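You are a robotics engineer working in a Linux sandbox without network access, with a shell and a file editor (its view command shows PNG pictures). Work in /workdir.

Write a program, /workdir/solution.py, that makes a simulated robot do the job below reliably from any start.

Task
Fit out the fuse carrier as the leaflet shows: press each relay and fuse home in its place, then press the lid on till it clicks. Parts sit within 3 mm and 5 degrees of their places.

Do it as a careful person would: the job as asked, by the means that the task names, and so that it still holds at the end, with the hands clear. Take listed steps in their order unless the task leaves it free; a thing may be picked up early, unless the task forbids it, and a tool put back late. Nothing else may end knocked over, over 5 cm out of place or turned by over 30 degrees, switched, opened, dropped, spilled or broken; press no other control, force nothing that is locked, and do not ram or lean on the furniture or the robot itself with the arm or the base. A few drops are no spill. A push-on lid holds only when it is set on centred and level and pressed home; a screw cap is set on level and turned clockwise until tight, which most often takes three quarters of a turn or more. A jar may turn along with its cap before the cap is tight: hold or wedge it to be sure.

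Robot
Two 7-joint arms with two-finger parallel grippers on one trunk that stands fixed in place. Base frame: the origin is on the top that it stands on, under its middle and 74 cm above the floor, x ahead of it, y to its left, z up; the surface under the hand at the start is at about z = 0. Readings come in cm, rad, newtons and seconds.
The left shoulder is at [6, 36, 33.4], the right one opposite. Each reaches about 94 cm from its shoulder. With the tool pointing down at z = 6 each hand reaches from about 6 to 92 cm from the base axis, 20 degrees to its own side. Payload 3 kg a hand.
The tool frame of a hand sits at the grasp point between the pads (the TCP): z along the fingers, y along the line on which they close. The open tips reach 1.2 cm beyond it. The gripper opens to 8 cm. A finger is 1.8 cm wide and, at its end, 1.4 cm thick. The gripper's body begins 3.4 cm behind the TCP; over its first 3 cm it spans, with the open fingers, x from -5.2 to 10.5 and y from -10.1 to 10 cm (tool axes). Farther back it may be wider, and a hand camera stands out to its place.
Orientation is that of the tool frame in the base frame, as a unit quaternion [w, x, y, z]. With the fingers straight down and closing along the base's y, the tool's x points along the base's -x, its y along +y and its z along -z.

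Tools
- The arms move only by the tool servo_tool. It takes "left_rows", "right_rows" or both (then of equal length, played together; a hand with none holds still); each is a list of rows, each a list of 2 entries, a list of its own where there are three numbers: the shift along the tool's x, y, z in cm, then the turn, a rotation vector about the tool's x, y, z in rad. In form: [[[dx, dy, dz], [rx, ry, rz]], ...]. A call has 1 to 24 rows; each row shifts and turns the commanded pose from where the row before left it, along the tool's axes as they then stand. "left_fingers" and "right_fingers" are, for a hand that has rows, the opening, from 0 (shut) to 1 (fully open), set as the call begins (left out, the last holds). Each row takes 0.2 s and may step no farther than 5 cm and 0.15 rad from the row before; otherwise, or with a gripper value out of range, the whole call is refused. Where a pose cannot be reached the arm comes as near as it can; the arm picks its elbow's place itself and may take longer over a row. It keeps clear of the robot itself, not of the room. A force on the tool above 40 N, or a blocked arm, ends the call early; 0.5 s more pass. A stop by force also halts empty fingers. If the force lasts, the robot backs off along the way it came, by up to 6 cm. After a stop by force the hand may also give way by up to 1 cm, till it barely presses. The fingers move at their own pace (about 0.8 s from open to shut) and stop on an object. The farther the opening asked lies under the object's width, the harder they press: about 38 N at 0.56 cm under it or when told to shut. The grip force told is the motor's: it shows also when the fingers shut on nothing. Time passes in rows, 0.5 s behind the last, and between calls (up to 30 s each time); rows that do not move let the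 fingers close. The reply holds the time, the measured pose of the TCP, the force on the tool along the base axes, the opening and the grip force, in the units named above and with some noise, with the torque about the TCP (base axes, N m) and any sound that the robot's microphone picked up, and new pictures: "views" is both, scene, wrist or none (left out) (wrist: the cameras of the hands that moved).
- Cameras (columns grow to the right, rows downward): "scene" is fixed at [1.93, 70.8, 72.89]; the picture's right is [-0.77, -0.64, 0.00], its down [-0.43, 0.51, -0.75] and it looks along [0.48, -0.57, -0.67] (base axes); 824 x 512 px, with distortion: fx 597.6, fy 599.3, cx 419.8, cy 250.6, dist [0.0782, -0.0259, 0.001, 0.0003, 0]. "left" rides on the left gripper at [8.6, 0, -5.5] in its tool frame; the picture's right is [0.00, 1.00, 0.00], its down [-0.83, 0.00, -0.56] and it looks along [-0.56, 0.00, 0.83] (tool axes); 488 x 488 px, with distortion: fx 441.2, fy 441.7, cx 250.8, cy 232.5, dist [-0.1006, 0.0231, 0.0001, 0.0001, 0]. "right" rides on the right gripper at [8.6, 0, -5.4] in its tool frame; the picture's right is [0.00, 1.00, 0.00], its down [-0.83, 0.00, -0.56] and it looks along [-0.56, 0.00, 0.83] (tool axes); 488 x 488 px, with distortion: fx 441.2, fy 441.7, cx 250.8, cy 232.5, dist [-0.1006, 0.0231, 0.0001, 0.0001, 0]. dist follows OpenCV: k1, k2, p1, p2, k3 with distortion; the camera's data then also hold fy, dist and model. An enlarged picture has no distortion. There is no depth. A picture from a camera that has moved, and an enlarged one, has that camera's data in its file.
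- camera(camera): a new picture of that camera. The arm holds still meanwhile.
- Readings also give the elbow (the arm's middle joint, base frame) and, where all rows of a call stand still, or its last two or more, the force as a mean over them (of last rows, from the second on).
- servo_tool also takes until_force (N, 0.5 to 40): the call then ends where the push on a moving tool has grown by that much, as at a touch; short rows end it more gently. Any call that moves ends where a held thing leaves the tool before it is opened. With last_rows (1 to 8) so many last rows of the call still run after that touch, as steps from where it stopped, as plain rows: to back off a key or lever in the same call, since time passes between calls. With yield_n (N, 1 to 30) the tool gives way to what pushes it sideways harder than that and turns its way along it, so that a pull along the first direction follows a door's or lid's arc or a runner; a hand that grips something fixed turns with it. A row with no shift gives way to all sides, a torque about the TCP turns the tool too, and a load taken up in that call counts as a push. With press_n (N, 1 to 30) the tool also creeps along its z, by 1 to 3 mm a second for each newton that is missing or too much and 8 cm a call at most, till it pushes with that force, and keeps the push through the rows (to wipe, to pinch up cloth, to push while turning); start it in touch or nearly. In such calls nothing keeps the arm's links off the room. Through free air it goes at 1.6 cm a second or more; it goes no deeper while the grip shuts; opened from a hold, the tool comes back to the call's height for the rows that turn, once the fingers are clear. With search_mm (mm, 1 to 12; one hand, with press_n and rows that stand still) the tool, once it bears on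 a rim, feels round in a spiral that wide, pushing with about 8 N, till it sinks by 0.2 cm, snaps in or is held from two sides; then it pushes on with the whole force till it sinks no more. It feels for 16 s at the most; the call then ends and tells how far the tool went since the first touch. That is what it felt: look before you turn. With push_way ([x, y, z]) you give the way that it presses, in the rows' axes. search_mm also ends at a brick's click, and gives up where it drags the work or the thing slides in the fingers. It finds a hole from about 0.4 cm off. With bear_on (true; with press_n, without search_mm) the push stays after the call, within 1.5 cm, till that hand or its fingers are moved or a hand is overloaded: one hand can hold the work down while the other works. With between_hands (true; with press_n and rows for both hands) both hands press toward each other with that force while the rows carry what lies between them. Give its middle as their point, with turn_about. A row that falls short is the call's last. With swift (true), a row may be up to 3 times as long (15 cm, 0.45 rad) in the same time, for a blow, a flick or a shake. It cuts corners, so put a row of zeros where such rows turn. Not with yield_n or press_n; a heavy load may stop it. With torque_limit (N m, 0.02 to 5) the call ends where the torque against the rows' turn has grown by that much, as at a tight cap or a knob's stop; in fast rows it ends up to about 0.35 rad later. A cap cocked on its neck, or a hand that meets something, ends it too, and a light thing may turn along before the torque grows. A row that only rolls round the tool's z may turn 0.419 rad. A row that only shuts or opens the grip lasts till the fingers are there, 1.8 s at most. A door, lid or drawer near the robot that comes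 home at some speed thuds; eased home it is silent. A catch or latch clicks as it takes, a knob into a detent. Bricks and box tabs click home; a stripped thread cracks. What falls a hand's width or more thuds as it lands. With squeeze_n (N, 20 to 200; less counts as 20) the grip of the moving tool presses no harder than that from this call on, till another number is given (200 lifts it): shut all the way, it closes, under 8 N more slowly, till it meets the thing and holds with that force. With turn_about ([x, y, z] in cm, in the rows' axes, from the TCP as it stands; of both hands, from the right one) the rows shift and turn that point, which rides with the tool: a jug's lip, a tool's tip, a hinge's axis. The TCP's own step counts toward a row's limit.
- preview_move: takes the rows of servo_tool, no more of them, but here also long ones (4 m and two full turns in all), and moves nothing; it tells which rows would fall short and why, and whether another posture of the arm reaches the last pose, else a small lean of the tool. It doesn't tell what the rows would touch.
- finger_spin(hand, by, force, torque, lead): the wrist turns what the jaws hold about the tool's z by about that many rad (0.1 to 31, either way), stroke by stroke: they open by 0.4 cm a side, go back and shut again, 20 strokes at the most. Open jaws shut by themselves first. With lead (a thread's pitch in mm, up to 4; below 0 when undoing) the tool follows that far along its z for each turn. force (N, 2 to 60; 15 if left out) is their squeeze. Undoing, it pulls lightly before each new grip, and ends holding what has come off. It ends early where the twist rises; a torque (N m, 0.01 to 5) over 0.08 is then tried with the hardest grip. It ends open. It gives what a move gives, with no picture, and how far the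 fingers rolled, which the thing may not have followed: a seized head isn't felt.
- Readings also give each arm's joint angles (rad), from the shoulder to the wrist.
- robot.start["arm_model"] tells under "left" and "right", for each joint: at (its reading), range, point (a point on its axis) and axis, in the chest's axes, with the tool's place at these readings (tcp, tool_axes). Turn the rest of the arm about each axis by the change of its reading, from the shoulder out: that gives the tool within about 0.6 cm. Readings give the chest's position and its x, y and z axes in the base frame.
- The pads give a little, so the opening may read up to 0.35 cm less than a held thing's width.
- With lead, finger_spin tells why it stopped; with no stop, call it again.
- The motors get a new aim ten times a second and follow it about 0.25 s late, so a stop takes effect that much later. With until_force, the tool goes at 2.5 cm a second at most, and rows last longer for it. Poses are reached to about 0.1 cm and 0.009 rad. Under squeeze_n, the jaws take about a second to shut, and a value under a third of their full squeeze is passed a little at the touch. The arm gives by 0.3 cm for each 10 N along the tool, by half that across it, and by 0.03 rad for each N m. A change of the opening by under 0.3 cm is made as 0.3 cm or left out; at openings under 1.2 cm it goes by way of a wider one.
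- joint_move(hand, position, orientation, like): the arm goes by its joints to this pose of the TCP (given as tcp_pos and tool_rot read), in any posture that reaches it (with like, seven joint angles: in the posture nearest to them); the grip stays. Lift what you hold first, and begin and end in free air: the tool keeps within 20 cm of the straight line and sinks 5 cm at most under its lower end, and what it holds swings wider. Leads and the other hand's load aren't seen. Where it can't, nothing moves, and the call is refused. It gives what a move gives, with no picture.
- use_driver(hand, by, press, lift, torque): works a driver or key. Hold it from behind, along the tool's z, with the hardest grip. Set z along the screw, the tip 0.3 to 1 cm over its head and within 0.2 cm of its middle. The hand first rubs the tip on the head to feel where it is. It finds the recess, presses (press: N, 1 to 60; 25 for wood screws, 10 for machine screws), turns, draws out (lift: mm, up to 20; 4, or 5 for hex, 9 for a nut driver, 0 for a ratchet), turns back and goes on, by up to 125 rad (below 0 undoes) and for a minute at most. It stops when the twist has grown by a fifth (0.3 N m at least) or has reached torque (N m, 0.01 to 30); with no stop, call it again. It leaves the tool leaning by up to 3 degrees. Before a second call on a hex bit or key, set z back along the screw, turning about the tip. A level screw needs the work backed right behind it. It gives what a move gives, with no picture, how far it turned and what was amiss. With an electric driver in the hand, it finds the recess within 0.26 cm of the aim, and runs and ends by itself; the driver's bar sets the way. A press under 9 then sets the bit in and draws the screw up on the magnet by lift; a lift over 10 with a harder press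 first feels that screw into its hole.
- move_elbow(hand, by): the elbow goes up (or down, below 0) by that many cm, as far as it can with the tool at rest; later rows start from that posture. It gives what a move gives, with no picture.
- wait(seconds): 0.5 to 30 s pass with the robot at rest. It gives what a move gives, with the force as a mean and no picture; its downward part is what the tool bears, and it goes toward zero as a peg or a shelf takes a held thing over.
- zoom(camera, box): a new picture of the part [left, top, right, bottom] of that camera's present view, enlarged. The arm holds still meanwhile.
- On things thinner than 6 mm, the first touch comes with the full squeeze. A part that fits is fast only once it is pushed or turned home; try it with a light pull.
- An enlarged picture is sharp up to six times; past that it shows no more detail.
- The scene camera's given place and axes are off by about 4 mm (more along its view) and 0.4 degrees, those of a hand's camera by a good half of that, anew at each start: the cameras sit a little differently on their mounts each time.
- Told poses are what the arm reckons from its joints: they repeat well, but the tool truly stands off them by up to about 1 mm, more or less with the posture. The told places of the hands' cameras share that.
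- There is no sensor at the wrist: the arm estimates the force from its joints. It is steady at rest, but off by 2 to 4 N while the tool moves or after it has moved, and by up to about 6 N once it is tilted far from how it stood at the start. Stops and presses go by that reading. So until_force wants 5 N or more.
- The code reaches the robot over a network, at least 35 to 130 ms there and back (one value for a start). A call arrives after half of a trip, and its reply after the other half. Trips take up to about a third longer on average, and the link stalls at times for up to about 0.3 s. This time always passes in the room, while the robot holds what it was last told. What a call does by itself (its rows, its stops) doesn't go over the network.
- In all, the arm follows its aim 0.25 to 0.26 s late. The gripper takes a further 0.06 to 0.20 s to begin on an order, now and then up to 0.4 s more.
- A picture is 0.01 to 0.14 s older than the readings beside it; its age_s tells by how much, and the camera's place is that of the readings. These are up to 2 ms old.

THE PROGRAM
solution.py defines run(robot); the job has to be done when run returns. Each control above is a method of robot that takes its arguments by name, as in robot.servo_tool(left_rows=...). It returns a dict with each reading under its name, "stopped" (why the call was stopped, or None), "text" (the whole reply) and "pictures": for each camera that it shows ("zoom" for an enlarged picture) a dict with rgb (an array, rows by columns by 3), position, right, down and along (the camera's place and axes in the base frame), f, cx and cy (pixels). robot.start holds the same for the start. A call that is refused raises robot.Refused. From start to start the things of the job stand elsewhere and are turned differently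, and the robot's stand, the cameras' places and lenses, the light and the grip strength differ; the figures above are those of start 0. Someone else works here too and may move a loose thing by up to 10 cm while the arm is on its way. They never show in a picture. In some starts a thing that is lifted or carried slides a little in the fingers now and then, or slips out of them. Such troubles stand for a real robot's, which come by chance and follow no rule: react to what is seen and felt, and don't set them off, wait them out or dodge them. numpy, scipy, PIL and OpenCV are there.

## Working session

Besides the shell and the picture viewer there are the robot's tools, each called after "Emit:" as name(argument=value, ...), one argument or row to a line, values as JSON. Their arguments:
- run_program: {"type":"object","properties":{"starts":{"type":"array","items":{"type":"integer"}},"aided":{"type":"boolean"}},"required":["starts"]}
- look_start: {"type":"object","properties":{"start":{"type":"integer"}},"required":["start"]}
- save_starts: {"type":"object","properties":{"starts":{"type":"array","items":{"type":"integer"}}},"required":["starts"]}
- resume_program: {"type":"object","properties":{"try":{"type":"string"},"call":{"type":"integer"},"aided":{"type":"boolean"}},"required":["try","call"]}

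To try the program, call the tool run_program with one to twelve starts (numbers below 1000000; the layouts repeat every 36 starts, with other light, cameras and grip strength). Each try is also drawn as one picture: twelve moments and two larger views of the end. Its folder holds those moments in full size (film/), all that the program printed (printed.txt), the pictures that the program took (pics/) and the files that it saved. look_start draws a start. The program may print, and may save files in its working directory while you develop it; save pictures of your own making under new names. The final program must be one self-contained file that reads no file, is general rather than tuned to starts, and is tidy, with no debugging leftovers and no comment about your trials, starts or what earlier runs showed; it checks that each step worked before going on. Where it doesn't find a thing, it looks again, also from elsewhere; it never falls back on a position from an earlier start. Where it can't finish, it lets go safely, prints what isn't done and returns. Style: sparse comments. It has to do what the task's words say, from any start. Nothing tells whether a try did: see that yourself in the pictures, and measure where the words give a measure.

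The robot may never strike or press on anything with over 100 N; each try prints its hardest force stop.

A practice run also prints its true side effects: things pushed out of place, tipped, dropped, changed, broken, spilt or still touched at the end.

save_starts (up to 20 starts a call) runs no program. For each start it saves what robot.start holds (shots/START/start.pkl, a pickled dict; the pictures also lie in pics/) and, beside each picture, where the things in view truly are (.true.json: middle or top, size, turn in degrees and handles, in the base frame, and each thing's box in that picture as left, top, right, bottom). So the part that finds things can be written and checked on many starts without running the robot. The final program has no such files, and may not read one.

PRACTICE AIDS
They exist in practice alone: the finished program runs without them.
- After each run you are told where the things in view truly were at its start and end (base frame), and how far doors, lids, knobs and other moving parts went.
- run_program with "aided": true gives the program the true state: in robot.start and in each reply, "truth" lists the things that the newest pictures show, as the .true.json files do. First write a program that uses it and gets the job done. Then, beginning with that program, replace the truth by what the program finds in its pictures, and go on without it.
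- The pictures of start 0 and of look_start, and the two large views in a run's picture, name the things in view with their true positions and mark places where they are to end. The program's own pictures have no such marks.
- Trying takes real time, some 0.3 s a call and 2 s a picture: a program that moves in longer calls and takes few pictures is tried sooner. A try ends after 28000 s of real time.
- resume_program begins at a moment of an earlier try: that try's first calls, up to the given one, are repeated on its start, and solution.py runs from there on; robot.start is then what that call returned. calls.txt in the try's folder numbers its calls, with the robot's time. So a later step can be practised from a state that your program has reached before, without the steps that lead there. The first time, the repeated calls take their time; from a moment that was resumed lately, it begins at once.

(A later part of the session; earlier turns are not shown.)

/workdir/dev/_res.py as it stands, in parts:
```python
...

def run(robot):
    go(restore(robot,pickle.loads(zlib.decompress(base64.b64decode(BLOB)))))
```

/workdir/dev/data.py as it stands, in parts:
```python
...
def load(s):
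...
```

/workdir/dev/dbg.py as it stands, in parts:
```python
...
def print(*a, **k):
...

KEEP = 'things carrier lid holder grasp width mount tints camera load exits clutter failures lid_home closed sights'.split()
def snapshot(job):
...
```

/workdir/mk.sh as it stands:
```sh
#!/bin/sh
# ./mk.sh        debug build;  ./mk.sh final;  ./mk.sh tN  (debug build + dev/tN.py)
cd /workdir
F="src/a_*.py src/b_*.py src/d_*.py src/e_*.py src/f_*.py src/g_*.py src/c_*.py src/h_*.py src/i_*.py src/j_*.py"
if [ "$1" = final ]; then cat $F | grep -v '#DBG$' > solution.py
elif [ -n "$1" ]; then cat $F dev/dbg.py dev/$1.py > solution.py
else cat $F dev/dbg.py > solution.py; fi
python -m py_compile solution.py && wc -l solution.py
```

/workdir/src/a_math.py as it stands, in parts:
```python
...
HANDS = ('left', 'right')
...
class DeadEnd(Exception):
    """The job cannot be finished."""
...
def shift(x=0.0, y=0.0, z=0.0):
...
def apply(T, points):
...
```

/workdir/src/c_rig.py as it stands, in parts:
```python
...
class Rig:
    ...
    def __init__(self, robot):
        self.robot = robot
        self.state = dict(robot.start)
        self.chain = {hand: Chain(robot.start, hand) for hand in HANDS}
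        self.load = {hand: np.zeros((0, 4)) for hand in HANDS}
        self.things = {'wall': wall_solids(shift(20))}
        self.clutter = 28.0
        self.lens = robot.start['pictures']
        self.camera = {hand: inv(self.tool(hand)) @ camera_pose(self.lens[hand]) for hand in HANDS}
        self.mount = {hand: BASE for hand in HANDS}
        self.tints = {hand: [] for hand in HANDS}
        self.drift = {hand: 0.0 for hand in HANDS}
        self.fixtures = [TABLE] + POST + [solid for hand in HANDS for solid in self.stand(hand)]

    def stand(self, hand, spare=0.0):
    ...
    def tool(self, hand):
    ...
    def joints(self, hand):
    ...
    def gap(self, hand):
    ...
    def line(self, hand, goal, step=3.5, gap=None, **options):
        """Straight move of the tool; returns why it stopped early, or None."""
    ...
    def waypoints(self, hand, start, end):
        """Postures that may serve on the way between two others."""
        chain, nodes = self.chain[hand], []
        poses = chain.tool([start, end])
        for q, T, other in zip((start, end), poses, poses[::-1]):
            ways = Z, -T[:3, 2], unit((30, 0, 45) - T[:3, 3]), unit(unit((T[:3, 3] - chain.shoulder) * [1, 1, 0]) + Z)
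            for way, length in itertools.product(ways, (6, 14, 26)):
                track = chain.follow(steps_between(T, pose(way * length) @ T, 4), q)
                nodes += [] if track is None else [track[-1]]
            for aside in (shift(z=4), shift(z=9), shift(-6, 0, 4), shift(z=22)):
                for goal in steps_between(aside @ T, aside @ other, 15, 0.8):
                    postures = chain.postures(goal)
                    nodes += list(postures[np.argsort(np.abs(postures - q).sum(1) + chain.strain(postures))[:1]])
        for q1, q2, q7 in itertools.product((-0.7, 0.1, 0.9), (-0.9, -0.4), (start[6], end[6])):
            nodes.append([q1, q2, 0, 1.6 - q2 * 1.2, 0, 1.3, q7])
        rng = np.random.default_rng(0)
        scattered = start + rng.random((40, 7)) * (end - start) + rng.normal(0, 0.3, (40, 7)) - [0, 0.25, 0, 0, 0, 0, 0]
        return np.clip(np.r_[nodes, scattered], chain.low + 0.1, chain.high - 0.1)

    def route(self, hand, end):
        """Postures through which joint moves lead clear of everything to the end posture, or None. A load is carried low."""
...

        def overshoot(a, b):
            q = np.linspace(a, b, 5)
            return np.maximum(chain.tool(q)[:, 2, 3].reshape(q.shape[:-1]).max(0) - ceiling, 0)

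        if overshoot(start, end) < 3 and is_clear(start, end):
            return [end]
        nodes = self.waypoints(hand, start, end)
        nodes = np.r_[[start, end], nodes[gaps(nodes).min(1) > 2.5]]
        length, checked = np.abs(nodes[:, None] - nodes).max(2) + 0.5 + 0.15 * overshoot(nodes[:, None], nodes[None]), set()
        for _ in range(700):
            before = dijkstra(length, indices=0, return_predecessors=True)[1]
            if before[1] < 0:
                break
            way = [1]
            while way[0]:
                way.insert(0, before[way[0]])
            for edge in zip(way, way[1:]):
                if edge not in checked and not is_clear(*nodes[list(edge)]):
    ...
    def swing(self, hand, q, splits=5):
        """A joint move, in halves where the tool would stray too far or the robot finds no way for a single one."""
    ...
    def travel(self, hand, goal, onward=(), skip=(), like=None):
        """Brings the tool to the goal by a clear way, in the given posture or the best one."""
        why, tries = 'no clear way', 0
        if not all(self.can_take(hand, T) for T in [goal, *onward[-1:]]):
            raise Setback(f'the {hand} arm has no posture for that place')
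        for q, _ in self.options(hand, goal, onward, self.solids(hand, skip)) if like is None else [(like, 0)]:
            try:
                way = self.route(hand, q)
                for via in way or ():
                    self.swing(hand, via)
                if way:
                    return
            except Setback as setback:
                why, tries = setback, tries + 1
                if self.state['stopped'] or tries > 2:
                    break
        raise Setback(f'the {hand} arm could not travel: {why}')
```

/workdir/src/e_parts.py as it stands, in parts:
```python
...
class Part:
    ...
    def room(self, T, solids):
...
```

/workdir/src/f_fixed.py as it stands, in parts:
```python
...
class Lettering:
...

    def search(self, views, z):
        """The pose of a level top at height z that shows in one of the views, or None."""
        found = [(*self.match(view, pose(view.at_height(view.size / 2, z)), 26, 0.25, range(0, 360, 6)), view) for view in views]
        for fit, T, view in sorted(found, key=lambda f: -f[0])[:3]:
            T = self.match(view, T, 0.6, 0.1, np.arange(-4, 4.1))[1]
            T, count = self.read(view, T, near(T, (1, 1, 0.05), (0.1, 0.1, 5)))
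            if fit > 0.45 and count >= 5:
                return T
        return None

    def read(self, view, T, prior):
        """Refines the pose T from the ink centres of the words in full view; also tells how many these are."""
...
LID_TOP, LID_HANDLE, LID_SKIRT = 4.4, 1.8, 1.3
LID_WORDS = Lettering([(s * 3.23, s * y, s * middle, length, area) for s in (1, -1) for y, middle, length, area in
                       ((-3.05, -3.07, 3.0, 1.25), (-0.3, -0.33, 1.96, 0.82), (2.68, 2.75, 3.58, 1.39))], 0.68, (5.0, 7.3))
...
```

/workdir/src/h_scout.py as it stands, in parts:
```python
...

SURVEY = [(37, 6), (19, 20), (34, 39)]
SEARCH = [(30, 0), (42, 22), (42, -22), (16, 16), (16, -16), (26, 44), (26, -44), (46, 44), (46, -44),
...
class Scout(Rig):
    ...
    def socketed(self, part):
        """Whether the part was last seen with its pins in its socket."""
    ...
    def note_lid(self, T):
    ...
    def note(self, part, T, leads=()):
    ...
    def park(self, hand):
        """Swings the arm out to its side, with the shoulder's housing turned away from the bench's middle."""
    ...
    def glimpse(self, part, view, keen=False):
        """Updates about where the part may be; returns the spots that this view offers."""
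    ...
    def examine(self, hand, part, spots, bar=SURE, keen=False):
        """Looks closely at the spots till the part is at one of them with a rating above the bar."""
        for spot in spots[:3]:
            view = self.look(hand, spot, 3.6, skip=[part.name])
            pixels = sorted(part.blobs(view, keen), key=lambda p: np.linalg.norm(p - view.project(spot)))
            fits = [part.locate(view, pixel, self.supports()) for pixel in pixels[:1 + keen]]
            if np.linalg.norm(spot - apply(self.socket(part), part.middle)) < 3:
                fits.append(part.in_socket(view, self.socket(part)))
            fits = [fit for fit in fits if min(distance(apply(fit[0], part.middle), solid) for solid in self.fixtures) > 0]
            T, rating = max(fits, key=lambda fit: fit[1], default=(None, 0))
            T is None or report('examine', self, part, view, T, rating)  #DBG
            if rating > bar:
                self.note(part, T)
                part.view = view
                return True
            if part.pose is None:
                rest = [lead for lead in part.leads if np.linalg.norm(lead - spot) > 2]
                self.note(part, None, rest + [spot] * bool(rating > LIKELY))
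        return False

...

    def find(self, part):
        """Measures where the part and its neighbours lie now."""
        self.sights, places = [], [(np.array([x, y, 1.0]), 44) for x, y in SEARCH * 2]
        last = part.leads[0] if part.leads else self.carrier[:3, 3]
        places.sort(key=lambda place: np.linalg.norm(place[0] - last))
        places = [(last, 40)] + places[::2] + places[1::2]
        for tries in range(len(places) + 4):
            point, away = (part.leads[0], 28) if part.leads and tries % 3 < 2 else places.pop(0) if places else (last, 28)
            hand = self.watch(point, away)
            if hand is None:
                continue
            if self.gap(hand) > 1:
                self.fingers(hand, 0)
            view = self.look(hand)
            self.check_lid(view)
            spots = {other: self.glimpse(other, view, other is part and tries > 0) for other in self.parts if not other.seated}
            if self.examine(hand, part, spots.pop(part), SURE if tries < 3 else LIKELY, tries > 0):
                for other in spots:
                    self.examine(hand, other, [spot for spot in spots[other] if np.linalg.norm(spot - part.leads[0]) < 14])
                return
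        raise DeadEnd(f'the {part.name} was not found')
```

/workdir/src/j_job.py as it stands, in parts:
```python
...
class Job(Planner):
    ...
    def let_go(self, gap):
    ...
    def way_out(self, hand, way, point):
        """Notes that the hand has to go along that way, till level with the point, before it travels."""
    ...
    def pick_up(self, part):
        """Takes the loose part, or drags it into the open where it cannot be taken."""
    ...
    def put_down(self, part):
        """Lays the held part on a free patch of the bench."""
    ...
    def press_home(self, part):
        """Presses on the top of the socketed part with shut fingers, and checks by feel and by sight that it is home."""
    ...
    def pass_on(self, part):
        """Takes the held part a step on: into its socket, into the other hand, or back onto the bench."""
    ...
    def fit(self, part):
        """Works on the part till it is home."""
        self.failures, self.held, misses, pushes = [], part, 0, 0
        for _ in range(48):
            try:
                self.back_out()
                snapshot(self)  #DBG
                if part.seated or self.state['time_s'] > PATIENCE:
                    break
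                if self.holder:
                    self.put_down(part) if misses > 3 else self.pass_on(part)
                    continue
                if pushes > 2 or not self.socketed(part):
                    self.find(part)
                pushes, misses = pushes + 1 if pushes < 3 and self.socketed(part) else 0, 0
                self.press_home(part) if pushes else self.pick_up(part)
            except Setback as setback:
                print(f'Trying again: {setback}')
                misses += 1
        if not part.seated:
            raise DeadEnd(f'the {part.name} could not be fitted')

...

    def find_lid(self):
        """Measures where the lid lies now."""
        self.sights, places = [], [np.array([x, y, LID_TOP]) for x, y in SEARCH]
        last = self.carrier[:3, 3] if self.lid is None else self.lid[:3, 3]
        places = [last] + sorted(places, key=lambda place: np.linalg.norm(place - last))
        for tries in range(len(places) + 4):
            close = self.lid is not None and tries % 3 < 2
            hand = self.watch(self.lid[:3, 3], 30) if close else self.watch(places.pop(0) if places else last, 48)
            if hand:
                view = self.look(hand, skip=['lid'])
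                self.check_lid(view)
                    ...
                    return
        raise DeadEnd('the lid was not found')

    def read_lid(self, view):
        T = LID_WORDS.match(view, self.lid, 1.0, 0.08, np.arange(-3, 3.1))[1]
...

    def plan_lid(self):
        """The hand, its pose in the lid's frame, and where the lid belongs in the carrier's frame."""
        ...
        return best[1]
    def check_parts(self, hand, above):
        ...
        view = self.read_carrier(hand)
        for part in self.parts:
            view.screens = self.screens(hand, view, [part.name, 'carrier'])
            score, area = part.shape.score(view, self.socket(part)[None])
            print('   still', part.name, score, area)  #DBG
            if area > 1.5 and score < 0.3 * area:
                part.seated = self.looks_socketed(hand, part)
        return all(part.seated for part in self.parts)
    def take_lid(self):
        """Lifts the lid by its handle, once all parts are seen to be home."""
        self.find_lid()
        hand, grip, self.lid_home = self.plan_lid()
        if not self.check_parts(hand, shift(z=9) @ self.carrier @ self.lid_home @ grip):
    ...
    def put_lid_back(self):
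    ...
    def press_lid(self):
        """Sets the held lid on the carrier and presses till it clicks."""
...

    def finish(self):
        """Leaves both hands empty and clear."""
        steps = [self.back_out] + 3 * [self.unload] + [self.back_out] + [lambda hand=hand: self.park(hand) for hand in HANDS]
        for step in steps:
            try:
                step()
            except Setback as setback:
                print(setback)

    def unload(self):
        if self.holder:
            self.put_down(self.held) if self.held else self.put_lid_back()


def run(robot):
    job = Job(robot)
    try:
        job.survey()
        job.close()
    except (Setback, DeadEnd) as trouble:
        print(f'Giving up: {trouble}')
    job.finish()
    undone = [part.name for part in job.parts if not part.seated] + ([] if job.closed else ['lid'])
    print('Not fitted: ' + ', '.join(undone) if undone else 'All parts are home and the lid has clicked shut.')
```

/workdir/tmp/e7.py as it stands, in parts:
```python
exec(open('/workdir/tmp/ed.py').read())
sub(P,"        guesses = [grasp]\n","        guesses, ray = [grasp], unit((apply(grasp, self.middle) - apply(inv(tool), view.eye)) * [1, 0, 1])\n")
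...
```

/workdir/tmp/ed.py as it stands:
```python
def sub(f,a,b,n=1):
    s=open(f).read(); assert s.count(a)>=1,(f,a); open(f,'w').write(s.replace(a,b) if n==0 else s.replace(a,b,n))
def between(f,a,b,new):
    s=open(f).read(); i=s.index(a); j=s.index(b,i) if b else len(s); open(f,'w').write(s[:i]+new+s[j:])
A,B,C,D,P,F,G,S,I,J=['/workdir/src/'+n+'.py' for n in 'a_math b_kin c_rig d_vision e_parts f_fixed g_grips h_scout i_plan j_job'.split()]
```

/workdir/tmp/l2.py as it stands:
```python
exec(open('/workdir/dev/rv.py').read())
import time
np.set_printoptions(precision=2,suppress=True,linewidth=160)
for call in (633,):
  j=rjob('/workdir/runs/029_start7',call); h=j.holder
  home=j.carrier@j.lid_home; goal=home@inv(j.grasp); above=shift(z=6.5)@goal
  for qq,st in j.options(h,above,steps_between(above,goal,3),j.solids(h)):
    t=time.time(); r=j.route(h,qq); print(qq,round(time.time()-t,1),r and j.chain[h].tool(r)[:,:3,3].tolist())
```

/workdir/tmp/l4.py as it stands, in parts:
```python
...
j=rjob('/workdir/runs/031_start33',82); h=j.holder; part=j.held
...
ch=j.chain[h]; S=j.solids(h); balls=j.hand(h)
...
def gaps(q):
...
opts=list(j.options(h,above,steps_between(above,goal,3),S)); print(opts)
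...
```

View /workdir/tmp/m.png

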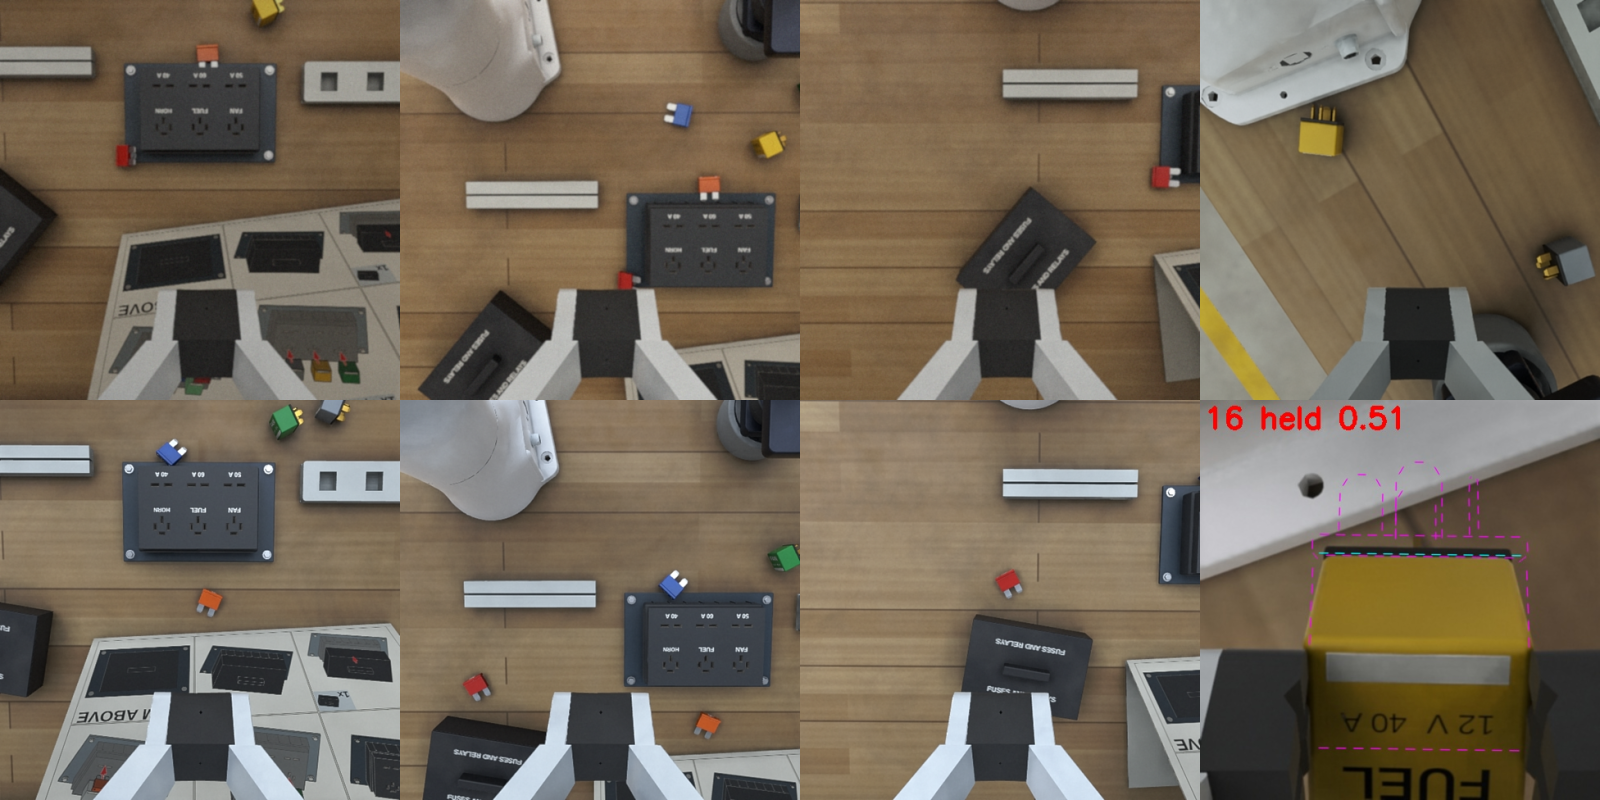

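```bash
cd /workdir && export OMP_NUM_THREADS=1 && python - <<'E'
exec(open('tmp/ed.py').read())
s=open(J).read(); i=s.index("    def find_lid(self):"); k=s.index("    def plan_lid(self):")
blk=s[i:k]; open(J,'w').write(s[:i]+s[k:])
blk=blk.replace('"""Measures where the lid lies now."""','"""Measures where the lid lies now; tells whether it was found."""').replace("""                    return
        raise DeadEnd('the lid was not found')
""","""                    return True
        return False
""")
sub(S,"    def find(self, part):",blk+"    def find(self, part):")
sub(J,"""        self.find_lid()
        hand, grip""","""        if not self.find_lid():
            raise DeadEnd('the lid was not found')
        hand, grip""")
sub(S,"""            for part in self.parts:
                self.glimpse(part, view)
""","""            for part in self.parts:
                self.glimpse(part, view)
        if self.lid is None:
            self.note_lid(LID_WORDS.search(views, LID_TOP, 3))
            self.find_lid()
""")
sub(F,'''    def search(self, views, z):
        """The pose of a level top at height z that shows in one of the views, or None."""''','''    def search(self, views, z, words=5):
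        """The pose of a level top at height z of which that many words show in one of the views, or None."""''')
sub(F,"count >= 5:","count >= words:")
sub(S,"(34, 39)]","(37, 39)]")
sub(C,"""        self.drift = {hand: 0.0 for hand in HANDS}
""","""        self.drift = {hand: 0.0 for hand in HANDS}
        self.trail = {hand: collections.deque(maxlen=8) for hand in HANDS}
""")
sub(C,"chain, nodes = self.chain[hand], []","chain, nodes = self.chain[hand], list(self.trail[hand])")
sub(C,"""        nodes = np.r_[[start, end], nodes[gaps(nodes).min(1) > 2.5]]
        length, checked = np.abs(nodes[:, None] - nodes).max(2) + 0.5 + 0.15 * overshoot(nodes[:, None], nodes[None]), set()
""","""        room = gaps(nodes).min(1)
        tight = 2 * np.r_[0, 0, np.maximum(2.5 - room[room > 0.75], 0)]
        nodes, checked = np.r_[[start, end], nodes[room > 0.75]], set()
        length = np.abs(nodes[:, None] - nodes).max(2) + 0.5 + tight + 0.15 * overshoot(nodes[:, None], nodes[None])
""")
sub(C,"""                for via in way or ():
                    self.swing(hand, via)
""","""                for via in way or ():
                    self.trail[hand].append(self.joints(hand))
                    self.swing(hand, via)
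""")
between(J,"    def finish(self):","\n\ndef run(",'''    def finish(self):
        """Leaves both hands empty and clear."""
        steps = [self.back_out, self.unload, self.unload, self.set_down, self.back_out]
        for step in steps + [lambda hand=hand: self.park(hand) for hand in HANDS]:
            try:
                step()
            except Setback as setback:
                print(setback)

    def unload(self):
        if self.holder and self.held:
            self.put_down(self.held)
        elif self.holder:
            self.put_lid_back()

    def set_down(self):
        """Lowers what is held till it touches, wherever that is, and lets go."""
        hand = self.holder
        if hand:
            T = self.tool(hand)
            self.way_out(hand, Z, T[:3, 3])
            self.line(hand, shift(z=-apply(T, self.load[hand][:, :3])[:, 2].min()) @ T, step=1.5, until_force=7)
            self.let_go(self.gap(hand) + 1.5)
            if self.held:
                self.note(self.held, None, [self.tool(hand)[:3, 3]])
''')
sub(J,"""                if self.holder:
                    self.put_down(part) if misses > 3 else self.pass_on(part)
                    continue
                if pushes > 2 or not self.socketed(part):
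                    self.find(part)
                pushes, misses = pushes + 1 if pushes < 3 and self.socketed(part) else 0, 0
                self.press_home(part) if pushes else self.pick_up(part)
""","""                if self.holder and misses > 7:
                    self.set_down()
                elif self.holder and misses > 3:
                    self.put_down(part)
                elif self.holder:
                    self.pass_on(part)
                else:
                    misses = 0
                    if pushes > 2 or not self.socketed(part):
                        self.find(part)
                    if pushes < 3 and self.socketed(part):
                        pushes += 1
                        self.press_home(part)
                    else:
                        pushes = 0
                        self.pick_up(part)
""")
sub(J,"""                if self.holder:
                    self.put_lid_back() if misses > 2 else self.press_lid()
""","""                if self.holder and misses > 2:
                    self.put_lid_back()
                elif self.holder:
                    self.press_lid()
""")
sub('dev/dbg.py',"lid_home closed sights'","lid_home closed sights trail'")
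E
./mk.sh; cat >> tmp/l4.py <<'E'
import time
for end,_ in opts[:3]:
    t=time.time(); r=j.route(h,end); print(round(time.time()-t,1),r and ch.tool(r)[:,:3,3])
E
python tmp/l4.py | tail -12; python tmp/l2.py | cut -c1-100; grep -n -B3 -A8 'Trying again: the right arm could not travel' runs/031_start30/log.txt | cut -c1-150
```

```text
2332 solution.py
   [38.65 37.61 14.37] 0.2 5.0 [('clutter', 1.75), ('standL', 5.0)]
   [38.54 33.19 12.88] 0.31 -0.5 [('leaflet', -0.47), ('clutter', 1.75)]
   [45.   51.64 19.51] 0.33 5.0 [('clutter', 1.75), ('standL', 5.0)]
   [49.44 43.97 20.54] 0.34 2.8 [('clutter', 1.75), ('wall', 2.83)]
   [39.7  42.19 24.64] 0.42 5.0 [('clutter', 1.75), ('standL', 5.0)]
   [43.98 21.96 15.14] 0.43 -2.7 [('leaflet', -2.8), ('leaflet', -2.22)]
   [37.24 31.5  19.35] 0.52 4.0 [('clutter', 1.75), ('leaflet', 4.02)]
   [39.7  42.19 32.64] 0.53 5.0 [('clutter', 1.75), ('standL', 5.0)]
   [39.7  42.19 36.64] 0.6 5.0 [('clutter', 1.75), ('standL', 5.0)]
1.9 None
2.5 None
3.4 None
[ 0.7  -0.4   0.47  2.94  0.07  0.8  -0.52] 2.8 [[30.98867149286675, -33.43936750524597, 36.15516335
[ 1.15 -0.36 -0.06  2.93 -0.2   0.81 -0.32] 3.0 [[30.98867149286673, -33.43936750524597, 36.15516335
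[ 0.28 -0.57  0.98  2.92  0.45  0.87 -0.8 ] 2.3 [[30.98867149286675, -33.43936750524597, 36.15516335
[ 1.63 -0.42 -0.6   2.92 -0.48  0.88 -0.12] 1.3 [[28.297290158869313, -44.37771274816199, 17.6980767
[ 2.07 -0.66 -1.1   2.88 -0.82  1.08  0.14] 2.1 [[24.600895375669765, -43.73723480305322, 19.4916199
[-0.84  1.15  1.79  2.83 -1.13  1.48  0.38] 5.3 [[18.232213065520654, -66.76052143515544, 23.4982802
262-  [381] jo l  [46.24, 16.42, 32.99] F [1.2, -0.2, 0.6] g 0.0  
263-  [385] jo l  [32.78, 69.74, 34.3] F [-0.8, -0.2, -0.4] g 0.0  
264-  [387] se r {'f': 0.56} [32.75, -69.68, 34.26] F [-0.9, 0.1, 3.6] g 4.51  
265:Trying again: the right arm could not travel: no clear way
266--- call 303
267-== find blue 60 A fuse
268-  [393] jo l  [49.57, 20.11, 48.62] F [1.2, 0.8, 0.5] g 0.0  
269-  [395] jo l  [40.6, -0.42, 22.1] F [2.2, 2.3, 0.9] g 0.0  
270-  [397] jo l  [23.77, -8.86, 15.93] F [1.4, 0.4, 0.8] g 0.0  
271-  [398] jo l  [4.57, -12.09, 19.74] F [1.0, -0.1, 0.3] g 0.0  
272-   #56 examine blue r1.21 [  2.68 -15.36   0.4 ] tilt 90 | err [-0.02 -0.06 -0.  ] tilt 87
273-   #57 examine red r0.96 [  7.77 -23.84   0.41] tilt 90 | err [0.07 0.06 0.01] tilt 87
```

```bash
cd /workdir && wc -l src/*.py && cat mk.sh && cat tmp/l4.py && cat src/c_rig.py
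```

```text
    92 src/a_math.py
   153 src/b_kin.py
   313 src/c_rig.py
   288 src/d_vision.py
   222 src/e_parts.py
   148 src/f_fixed.py
    56 src/g_grips.py
   217 src/h_scout.py
   259 src/i_plan.py
   499 src/j_job.py
  2247 total
#!/bin/sh
# ./mk.sh        debug build;  ./mk.sh final;  ./mk.sh tN  (debug build + dev/tN.py)
cd /workdir
F="src/a_*.py src/b_*.py src/d_*.py src/e_*.py src/f_*.py src/g_*.py src/c_*.py src/h_*.py src/i_*.py src/j_*.py"
if [ "$1" = final ]; then cat $F | grep -v '#DBG$' > solution.py
elif [ -n "$1" ]; then cat $F dev/dbg.py dev/$1.py > solution.py
else cat $F dev/dbg.py > solution.py; fi
python -m py_compile solution.py && wc -l solution.py
exec(open('/workdir/dev/rv.py').read())
np.set_printoptions(precision=2,suppress=True,linewidth=160)
j=rjob('/workdir/runs/031_start33',82); h=j.holder; part=j.held
goal=j.plan_put_down(h,part); above=shift(z=7)@goal; print(goal)
ch=j.chain[h]; S=j.solids(h); balls=j.hand(h)
names=['table']+['post']*3+['standL']*5+['standR']*5+[n for n,s in j.things.items() for _ in s]
names+=['other']*(len(S)-len(names)); S2=S+j.stand(OTHER[h],1.5); names+=['standO']*5+['clutter']
def gaps(q):
    c,r=ch.balls(q,balls); return np.c_[clearances(c,r,S2),(c[...,2]-r).min(1)-j.clutter]
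st=j.joints(h); print(st,j.tool(h))
opts=list(j.options(h,above,steps_between(above,goal,3),S)); print(opts)
end=opts[0][0]
N=j.waypoints(h,st,end); G=gaps(N); ok=G.min(1)>2.5; print(len(N),ok.sum())
for tag,e in (('start',st),('end',end)):
    print(tag,[(i,names[i],round(float(gaps(e)[0][i]),2)) for i in np.argsort(gaps(e)[0])[:3]])
    for n in N[np.argsort(np.abs(N-e).max(1))][:12]:
        g=gaps(np.linspace(e,n,30)); print('  ',ch.tool(n)[0,:3,3],np.abs(n-e).max().round(2),g[-1].min().round(1),[(names[i],round(float(g.min(0)[i]),2)) for i in np.argsort(g.min(0))[:2]])
import time
for end,_ in opts[:3]:
    t=time.time(); r=j.route(h,end); print(round(time.time()-t,1),r and ch.tool(r)[:,:3,3])

# ---------------------------------------------------------------- the robot

TABLE = block(BASE, (-200, -200, -50), (200, 200, 0))
POST = [block(BASE, (0, 0, 0), (0, 0, 5), 4.8),
        block(BASE, (-8, -2.4, 9.0), (7.1, 2.4, 10.8)),
        block(shift(-0.3, 0, 10) @ turn(Y, -6.6), (-2.2, -1.5, 0), (2.2, 1.5, 90))]
STILL = [[0.0, 0.0, 0.0], [0.0, 0.0, 0.0]]
FULL_GAP = 8.0
GIVE = 0.03


def reading_pose(state, hand):
    w, x, y, z = state[hand + '_tool_rot']
    return pose(state[hand + '_tcp_pos'], Rotation.from_quat([x, y, z, w]).as_matrix())


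def steps_between(A, B, step, angle=0.14):
    """Poses along the straight way from A to B, B being the last."""
    D = inv(A) @ B
    d = np.r_[D[:3, 3], rotvec(D)]
    n = max(1, int(np.ceil(max(np.linalg.norm(d[:3]) / step, np.linalg.norm(d[3:]) / angle))))
    return [nudged(A, d * (i + 1) / n) for i in range(n)]


class Rig:
    """The two arms: readings, straight moves, and joint moves that keep clear of all known things."""

    def __init__(self, robot):
        self.robot = robot
        self.state = dict(robot.start)
        self.chain = {hand: Chain(robot.start, hand) for hand in HANDS}
        self.load = {hand: np.zeros((0, 4)) for hand in HANDS}
        self.things = {'wall': wall_solids(shift(20))}
        self.clutter = 28.0
        self.lens = robot.start['pictures']
        self.camera = {hand: inv(self.tool(hand)) @ camera_pose(self.lens[hand]) for hand in HANDS}
        self.mount = {hand: BASE for hand in HANDS}
        self.tints = {hand: [] for hand in HANDS}
        self.drift = {hand: 0.0 for hand in HANDS}
        self.trail = {hand: collections.deque(maxlen=8) for hand in HANDS}
        self.fixtures = [TABLE] + POST + [solid for hand in HANDS for solid in self.stand(hand)]

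    def stand(self, hand, spare=0.0):
        """The part of an arm that stays in place: foot, column, plate, housing and shoulder."""
        shoulder = pose(self.chain[hand].shoulder)
        foot = shift(*shoulder[:2, 3])
        return [block(foot @ shift(0.5, -0.6 * SIDE[hand]), 0 * Z, 13.2 * Z, 9.2),
                block(foot, 22 * Z, 30 * Z, 7.5 + spare), block(foot, (-16, -9.5, 0), (1, 9.5, 1.6)),
                block(foot, (-14, -7.5, 0), (-2, 7.5, 13), spare), block(shoulder, 0 * Z, 0 * Z, 11 + spare)]

    def call(self, name, **arguments):
        try:
            reply = getattr(self.robot, name)(**arguments)
        except self.robot.Refused as refusal:
            print('   REFUSED', name, refusal, np.array(arguments.get('like', 0)))  #DBG
            raise Setback(f'{name} was refused: {refusal}')
        self.state.update(reply)
        trace(self, name, arguments, reply)  #DBG
        return reply

    def tool(self, hand):
        return reading_pose(self.state, hand)

    def joints(self, hand):
        return np.array(self.state[hand + '_joint angles'], float)

    def gap(self, hand):
        return self.state[hand + '_finger_gap']

    def force(self, hand):
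        return np.array(self.state[hand + '_force'], float)

    def hand(self, hand):
        return np.r_[hand_balls(self.gap(hand)), self.load[hand]]

    def scenery(self, skip=()):
        return self.fixtures + [solid for name, solids in self.things.items() if name not in skip for solid in solids]

    def arm_solids(self, hand, q):
        centres, radii = self.chain[hand].balls(q, np.zeros((0, 4)))
        return (hand_solids(self.chain[hand].tool(q)[0], self.gap(hand))
                + [block(pose(centre), 0 * Z, 0 * Z, radius) for centre, radius in zip(centres[0], radii)])

    def solids(self, hand, skip=()):
        return self.scenery(skip) + self.arm_solids(OTHER[hand], self.joints(OTHER[hand]))

    def screens(self, hand, view, skip):
        """The fingers and the known things that may block this hand's view."""
        solids = hand_solids(self.tool(hand), self.gap(hand))[:4] + self.solids(hand, skip)[1:]
        return [solid for solid in solids if view.covers(solid)]

    def look(self, hand, point=None, half=3.3, skip=()):
        """A view from the hand's camera: all it sees, or half cm to each side of the point."""
        lens = self.lens[hand]
        size = len(lens['rgb'])
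        centre, reach = np.full(2, size / 2), size / 2
        if point is not None:
            local = apply(inv(self.tool(hand) @ self.camera[hand]), point)
            ray = local[:2] / max(local[2], 1)
            reach = np.clip(lens['f'] * half / max(local[2], 1), size / 12, size / 2)
            centre = np.clip(ray * (1 + lens['dist'][0] * min(ray @ ray, 1)) * lens['f'] + [lens['cx'], lens['cy']], reach, size - reach)
        picture = self.call('zoom', camera=hand, box=[int(v) for v in (*(centre - reach), *(centre + reach))])['pictures']['zoom']
        tint = white_balance(picture['rgb']) if point is None and len(self.tints[hand]) < 4 else None
        self.tints[hand] += [] if tint is None else [tint]
        view = View(picture, self.mount[hand], np.mean(self.tints[hand] or [1.0], 0))
        view.screens = self.screens(hand, view, skip)
        seen(self, hand, picture, view)  #DBG
        return view

    def rows(self, hand, goal, step):
        poses = [self.tool(hand)]
        poses += steps_between(poses[0], goal, step)
        return [[D[:3, 3].tolist(), rotvec(D).tolist()] for D in (inv(a) @ b for a, b in zip(poses, poses[1:]))]

    def can_reach(self, hand, goal):
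        return 'fall short' not in self.call('preview_move', **{hand + '_rows': self.rows(hand, goal, 1.5)[:24]})['text']

    def arm_fits(self, hand, poses):
        """Whether the arm keeps off everything while the tool goes on from the present posture through the poses."""
        chain, q, balls = self.chain[hand], self.joints(hand), self.hand(hand)
        track = chain.follow(poses, q)
        if track is None:
            return False
        gaps = clearances(*chain.balls(np.r_[[q], track], balls[balls[:, 3] > 4]), self.solids(hand))
        return (gaps.min(0) > np.minimum(gaps[0] - 0.2, 0.4)).all()

    def can_take(self, hand, goal):
        """Whether the robot knows of any posture for that tool pose."""
        D = inv(self.tool(hand)) @ goal
        rows = [[D[:3, 3].tolist(), rotvec(D).tolist()]]
        return 'no clear posture' not in self.call('preview_move', **{hand + '_rows': rows})['text']

    def line(self, hand, goal, step=3.5, gap=None, **options):
        """Straight move of the tool; returns why it stopped early, or None."""
        rows = self.rows(hand, goal, step)
        if gap is not None:
            options[hand + '_fingers'] = gap / FULL_GAP
        for first in range(0, len(rows), 24):
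            stopped = self.call('servo_tool', **{hand + '_rows': rows[first:first + 24]}, **options)['stopped']
            if stopped:
                return stopped
        if 'press_n' not in options:
            self.drift[hand] = float(np.clip(self.force(hand)[2], -2, 6))
        return None

    def glide(self, hand, goal, **options):
        """A straight move that has to arrive; rows count from the commanded pose, which a push leaves too deep."""
        for _ in range(3):
            stopped = self.line(hand, goal, **options)
            miss, angle = gap_between(self.tool(hand), goal)
            if miss < 0.3 or (stopped and 'left the tool' not in stopped):
                break
        if miss > 0.6 or angle > 4:
            raise Setback(f'the {hand} hand fell short by {miss:.1f} cm ({stopped})')

    def fingers(self, hand, gap, **options):
        self.call('servo_tool', **{hand + '_rows': [STILL], hand + '_fingers': gap / FULL_GAP}, **options)
        return self.gap(hand)

    def creep(self, hand, goal):
        """A slow move to the goal that also takes up what the joints' friction leaves over."""
        self.glide(hand, goal, step=1.5)
        for _ in range(2):
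            self.call('wait', seconds=0.5)
            miss = inv(self.tool(hand)) @ goal
            if np.linalg.norm(miss[:3, 3]) < 0.07:
                break
            self.line(hand, nudged(self.tool(hand), 0.5 * np.r_[miss[:3, 3], rotvec(miss)]))

    def pushing(self, hand, newtons):
        """The options for a push straight down, on top of what the force read in free air."""
        return {'press_n': min(newtons + self.drift[hand], 30), 'push_way': (-self.tool(hand)[2, :3]).tolist()}

    def press(self, hand, newtons, rows, **options):
        """Pushes straight down; returns the reply's text."""
        return self.call('servo_tool', **{hand + '_rows': [STILL] * rows}, **self.pushing(hand, newtons), **options)['text']

    def bear_down(self, hand, height, newtons=26):
        """Pushes slowly down to that height and on to about that force, so that no blow follows when a catch gives way."""
        T = self.tool(hand)
        rows = self.rows(hand, shift(z=height - GIVE * newtons - T[2, 3]) @ T, 0.09)[:24]
        return self.call('servo_tool', **{hand + '_rows': rows}, until_force=newtons)['text']

    def options(self, hand, goal, onward=(), solids=None, balls=None, count=8):
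        """Clear postures for the goal, best first, from which the tool can go on through further poses."""
        chain = self.chain[hand]
        solids = self.solids(hand) if solids is None else solids
        balls = self.hand(hand) if balls is None else balls
        large, bulk = balls[balls[:, 3] > 4], balls[balls[:, 3] > 1]
        q = chain.postures(goal)
        cost = chain.strain(q) + (0.35 if len(self.load[hand]) else 0.12) * np.abs(q - self.joints(hand)).max(1)
        for _ in range(count):
            if not np.isfinite(cost).any():
                return
            best, least = q[cost.argmin()], cost.min()
            cost[np.abs(q - best).max(1) < 0.5] = np.inf
            if clearance(*chain.balls(best, balls), solids)[0] < 0.7:
                continue
            track = chain.follow(onward, best) if len(onward) else best[None]
            if track is not None and clearance(*chain.balls(track, large), solids).min() > 0.7:
                centres, radii = chain.balls(np.r_[[best], track], bulk)
                gap = min(clearance(centres, radii, self.stand(OTHER[hand], 2.0)).min(),
                          clearance(centres[:, -len(bulk):], bulk[:, 3], self.stand(hand, 1.5)).min())
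                squeeze = (np.interp(gap, (-1.3, -0.5, 0.3, 0.7, 1.2), (9, 5, 2, 0.5, 0))
                           + np.interp(clearance(centres[:, :-len(bulk)], radii[:-len(bulk)], POST).min(), (0.7, 2, 3.5), (4, 1, 0)))
                yield best, max(least, chain.strain(track).max()) + squeeze

    def waypoints(self, hand, start, end):
        """Postures that may serve on the way between two others."""
        chain, nodes = self.chain[hand], list(self.trail[hand])
        poses = chain.tool([start, end])
        for q, T, other in zip((start, end), poses, poses[::-1]):
            ways = Z, -T[:3, 2], unit((30, 0, 45) - T[:3, 3]), unit(unit((T[:3, 3] - chain.shoulder) * [1, 1, 0]) + Z)
            for way, length in itertools.product(ways, (6, 14, 26)):
                track = chain.follow(steps_between(T, pose(way * length) @ T, 4), q)
                nodes += [] if track is None else [track[-1]]
            for aside in (shift(z=4), shift(z=9), shift(-6, 0, 4), shift(z=22)):
                for goal in steps_between(aside @ T, aside @ other, 15, 0.8):
                    postures = chain.postures(goal)
                    nodes += list(postures[np.argsort(np.abs(postures - q).sum(1) + chain.strain(postures))[:1]])
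        for q1, q2, q7 in itertools.product((-0.7, 0.1, 0.9), (-0.9, -0.4), (start[6], end[6])):
            nodes.append([q1, q2, 0, 1.6 - q2 * 1.2, 0, 1.3, q7])
        rng = np.random.default_rng(0)
        scattered = start + rng.random((40, 7)) * (end - start) + rng.normal(0, 0.3, (40, 7)) - [0, 0.25, 0, 0, 0, 0, 0]
        return np.clip(np.r_[nodes, scattered], chain.low + 0.1, chain.high - 0.1)

    def route(self, hand, end):
        """Postures through which joint moves lead clear of everything to the end posture, or None. A load is carried low."""
        chain, balls = self.chain[hand], self.hand(hand)
        solids = self.solids(hand) + self.stand(OTHER[hand], 1.5)
        start = self.joints(hand)
        ceiling = chain.tool([start, end])[:, 2, 3].max() + 5 if len(self.load[hand]) else np.inf

        def gaps(q):
            centres, radii = chain.balls(q, balls)
            return np.c_[clearances(centres, radii, solids), (centres[..., 2] - radii).min(1) - self.clutter]

        def is_clear(a, b):
            along = gaps(np.linspace(a, b, 3 + int(np.abs(b - a).max() / 0.04)))
            ends = along[[0, -1]].min(0)
            return (along.min(0) > np.minimum(ends - 0.3, np.clip(0.6 * ends[:-1].min(), 0.7, 2.0))).all()

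        def overshoot(a, b):
            q = np.linspace(a, b, 5)
            return np.maximum(chain.tool(q)[:, 2, 3].reshape(q.shape[:-1]).max(0) - ceiling, 0)

        if overshoot(start, end) < 3 and is_clear(start, end):
            return [end]
        nodes = self.waypoints(hand, start, end)
        room = gaps(nodes).min(1)
        tight = 2 * np.r_[0, 0, np.maximum(2.5 - room[room > 0.75], 0)]
        nodes, checked = np.r_[[start, end], nodes[room > 0.75]], set()
        length = np.abs(nodes[:, None] - nodes).max(2) + 0.5 + tight + 0.15 * overshoot(nodes[:, None], nodes[None])
        for _ in range(700):
            before = dijkstra(length, indices=0, return_predecessors=True)[1]
            if before[1] < 0:
                break
            way = [1]
            while way[0]:
                way.insert(0, before[way[0]])
            for edge in zip(way, way[1:]):
                if edge not in checked and not is_clear(*nodes[list(edge)]):
                    length[edge] = np.inf
                    break
                checked.add(edge)
            else:
                return list(nodes[way[1:]])
        return None

    def swing(self, hand, q, splits=5):
        """A joint move, in halves where the tool would stray too far or the robot finds no way for a single one."""
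        start = self.joints(hand)
        poses = self.chain[hand].tool(np.linspace(start, q, 13))
        p = poses[:, :3, 3]
        if np.linalg.norm(p - np.linspace(p[0], p[-1], 13), axis=1).max() < 15 and p[:, 2].min() > min(p[[0, -1], 2]) - 3.5:
            x, y, z, w = Rotation.from_matrix(poses[-1, :3, :3]).as_quat().tolist()
            try:
                reply = self.call('joint_move', hand=hand, position=p[-1].tolist(), orientation=[w, x, y, z], like=q.tolist())
            except Setback:
                if np.abs(q - start).max() < 0.4:
                    if not self.can_reach(hand, poses[-1]):
                        raise
                    return self.glide(hand, poses[-1], until_force=15)
            else:
                if reply['stopped'] or gap_between(self.tool(hand), poses[-1])[0] > 1.5:
                    raise Setback(f'the {hand} arm did not arrive ({reply["stopped"]})')
                if np.abs(self.joints(hand) - q).max() > 1.0:
                    raise Setback(f'the {hand} arm took another posture')
                return None
        if not splits:
            raise Setback(f'the {hand} arm cannot take that posture')
        self.swing(hand, (start + q) / 2, splits - 1)
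        return self.swing(hand, q, splits - 1)

    def travel(self, hand, goal, onward=(), skip=(), like=None):
        """Brings the tool to the goal by a clear way, in the given posture or the best one."""
        why, tries = 'no clear way', 0
        if not all(self.can_take(hand, T) for T in [goal, *onward[-1:]]):
            raise Setback(f'the {hand} arm has no posture for that place')
        for q, _ in self.options(hand, goal, onward, self.solids(hand, skip)) if like is None else [(like, 0)]:
            try:
                way = self.route(hand, q)
                for via in way or ():
                    self.trail[hand].append(self.joints(hand))
                    self.swing(hand, via)
                if way:
                    return
            except Setback as setback:
                why, tries = setback, tries + 1
                if self.state['stopped'] or tries > 2:
                    break
        raise Setback(f'the {hand} arm could not travel: {why}')
```

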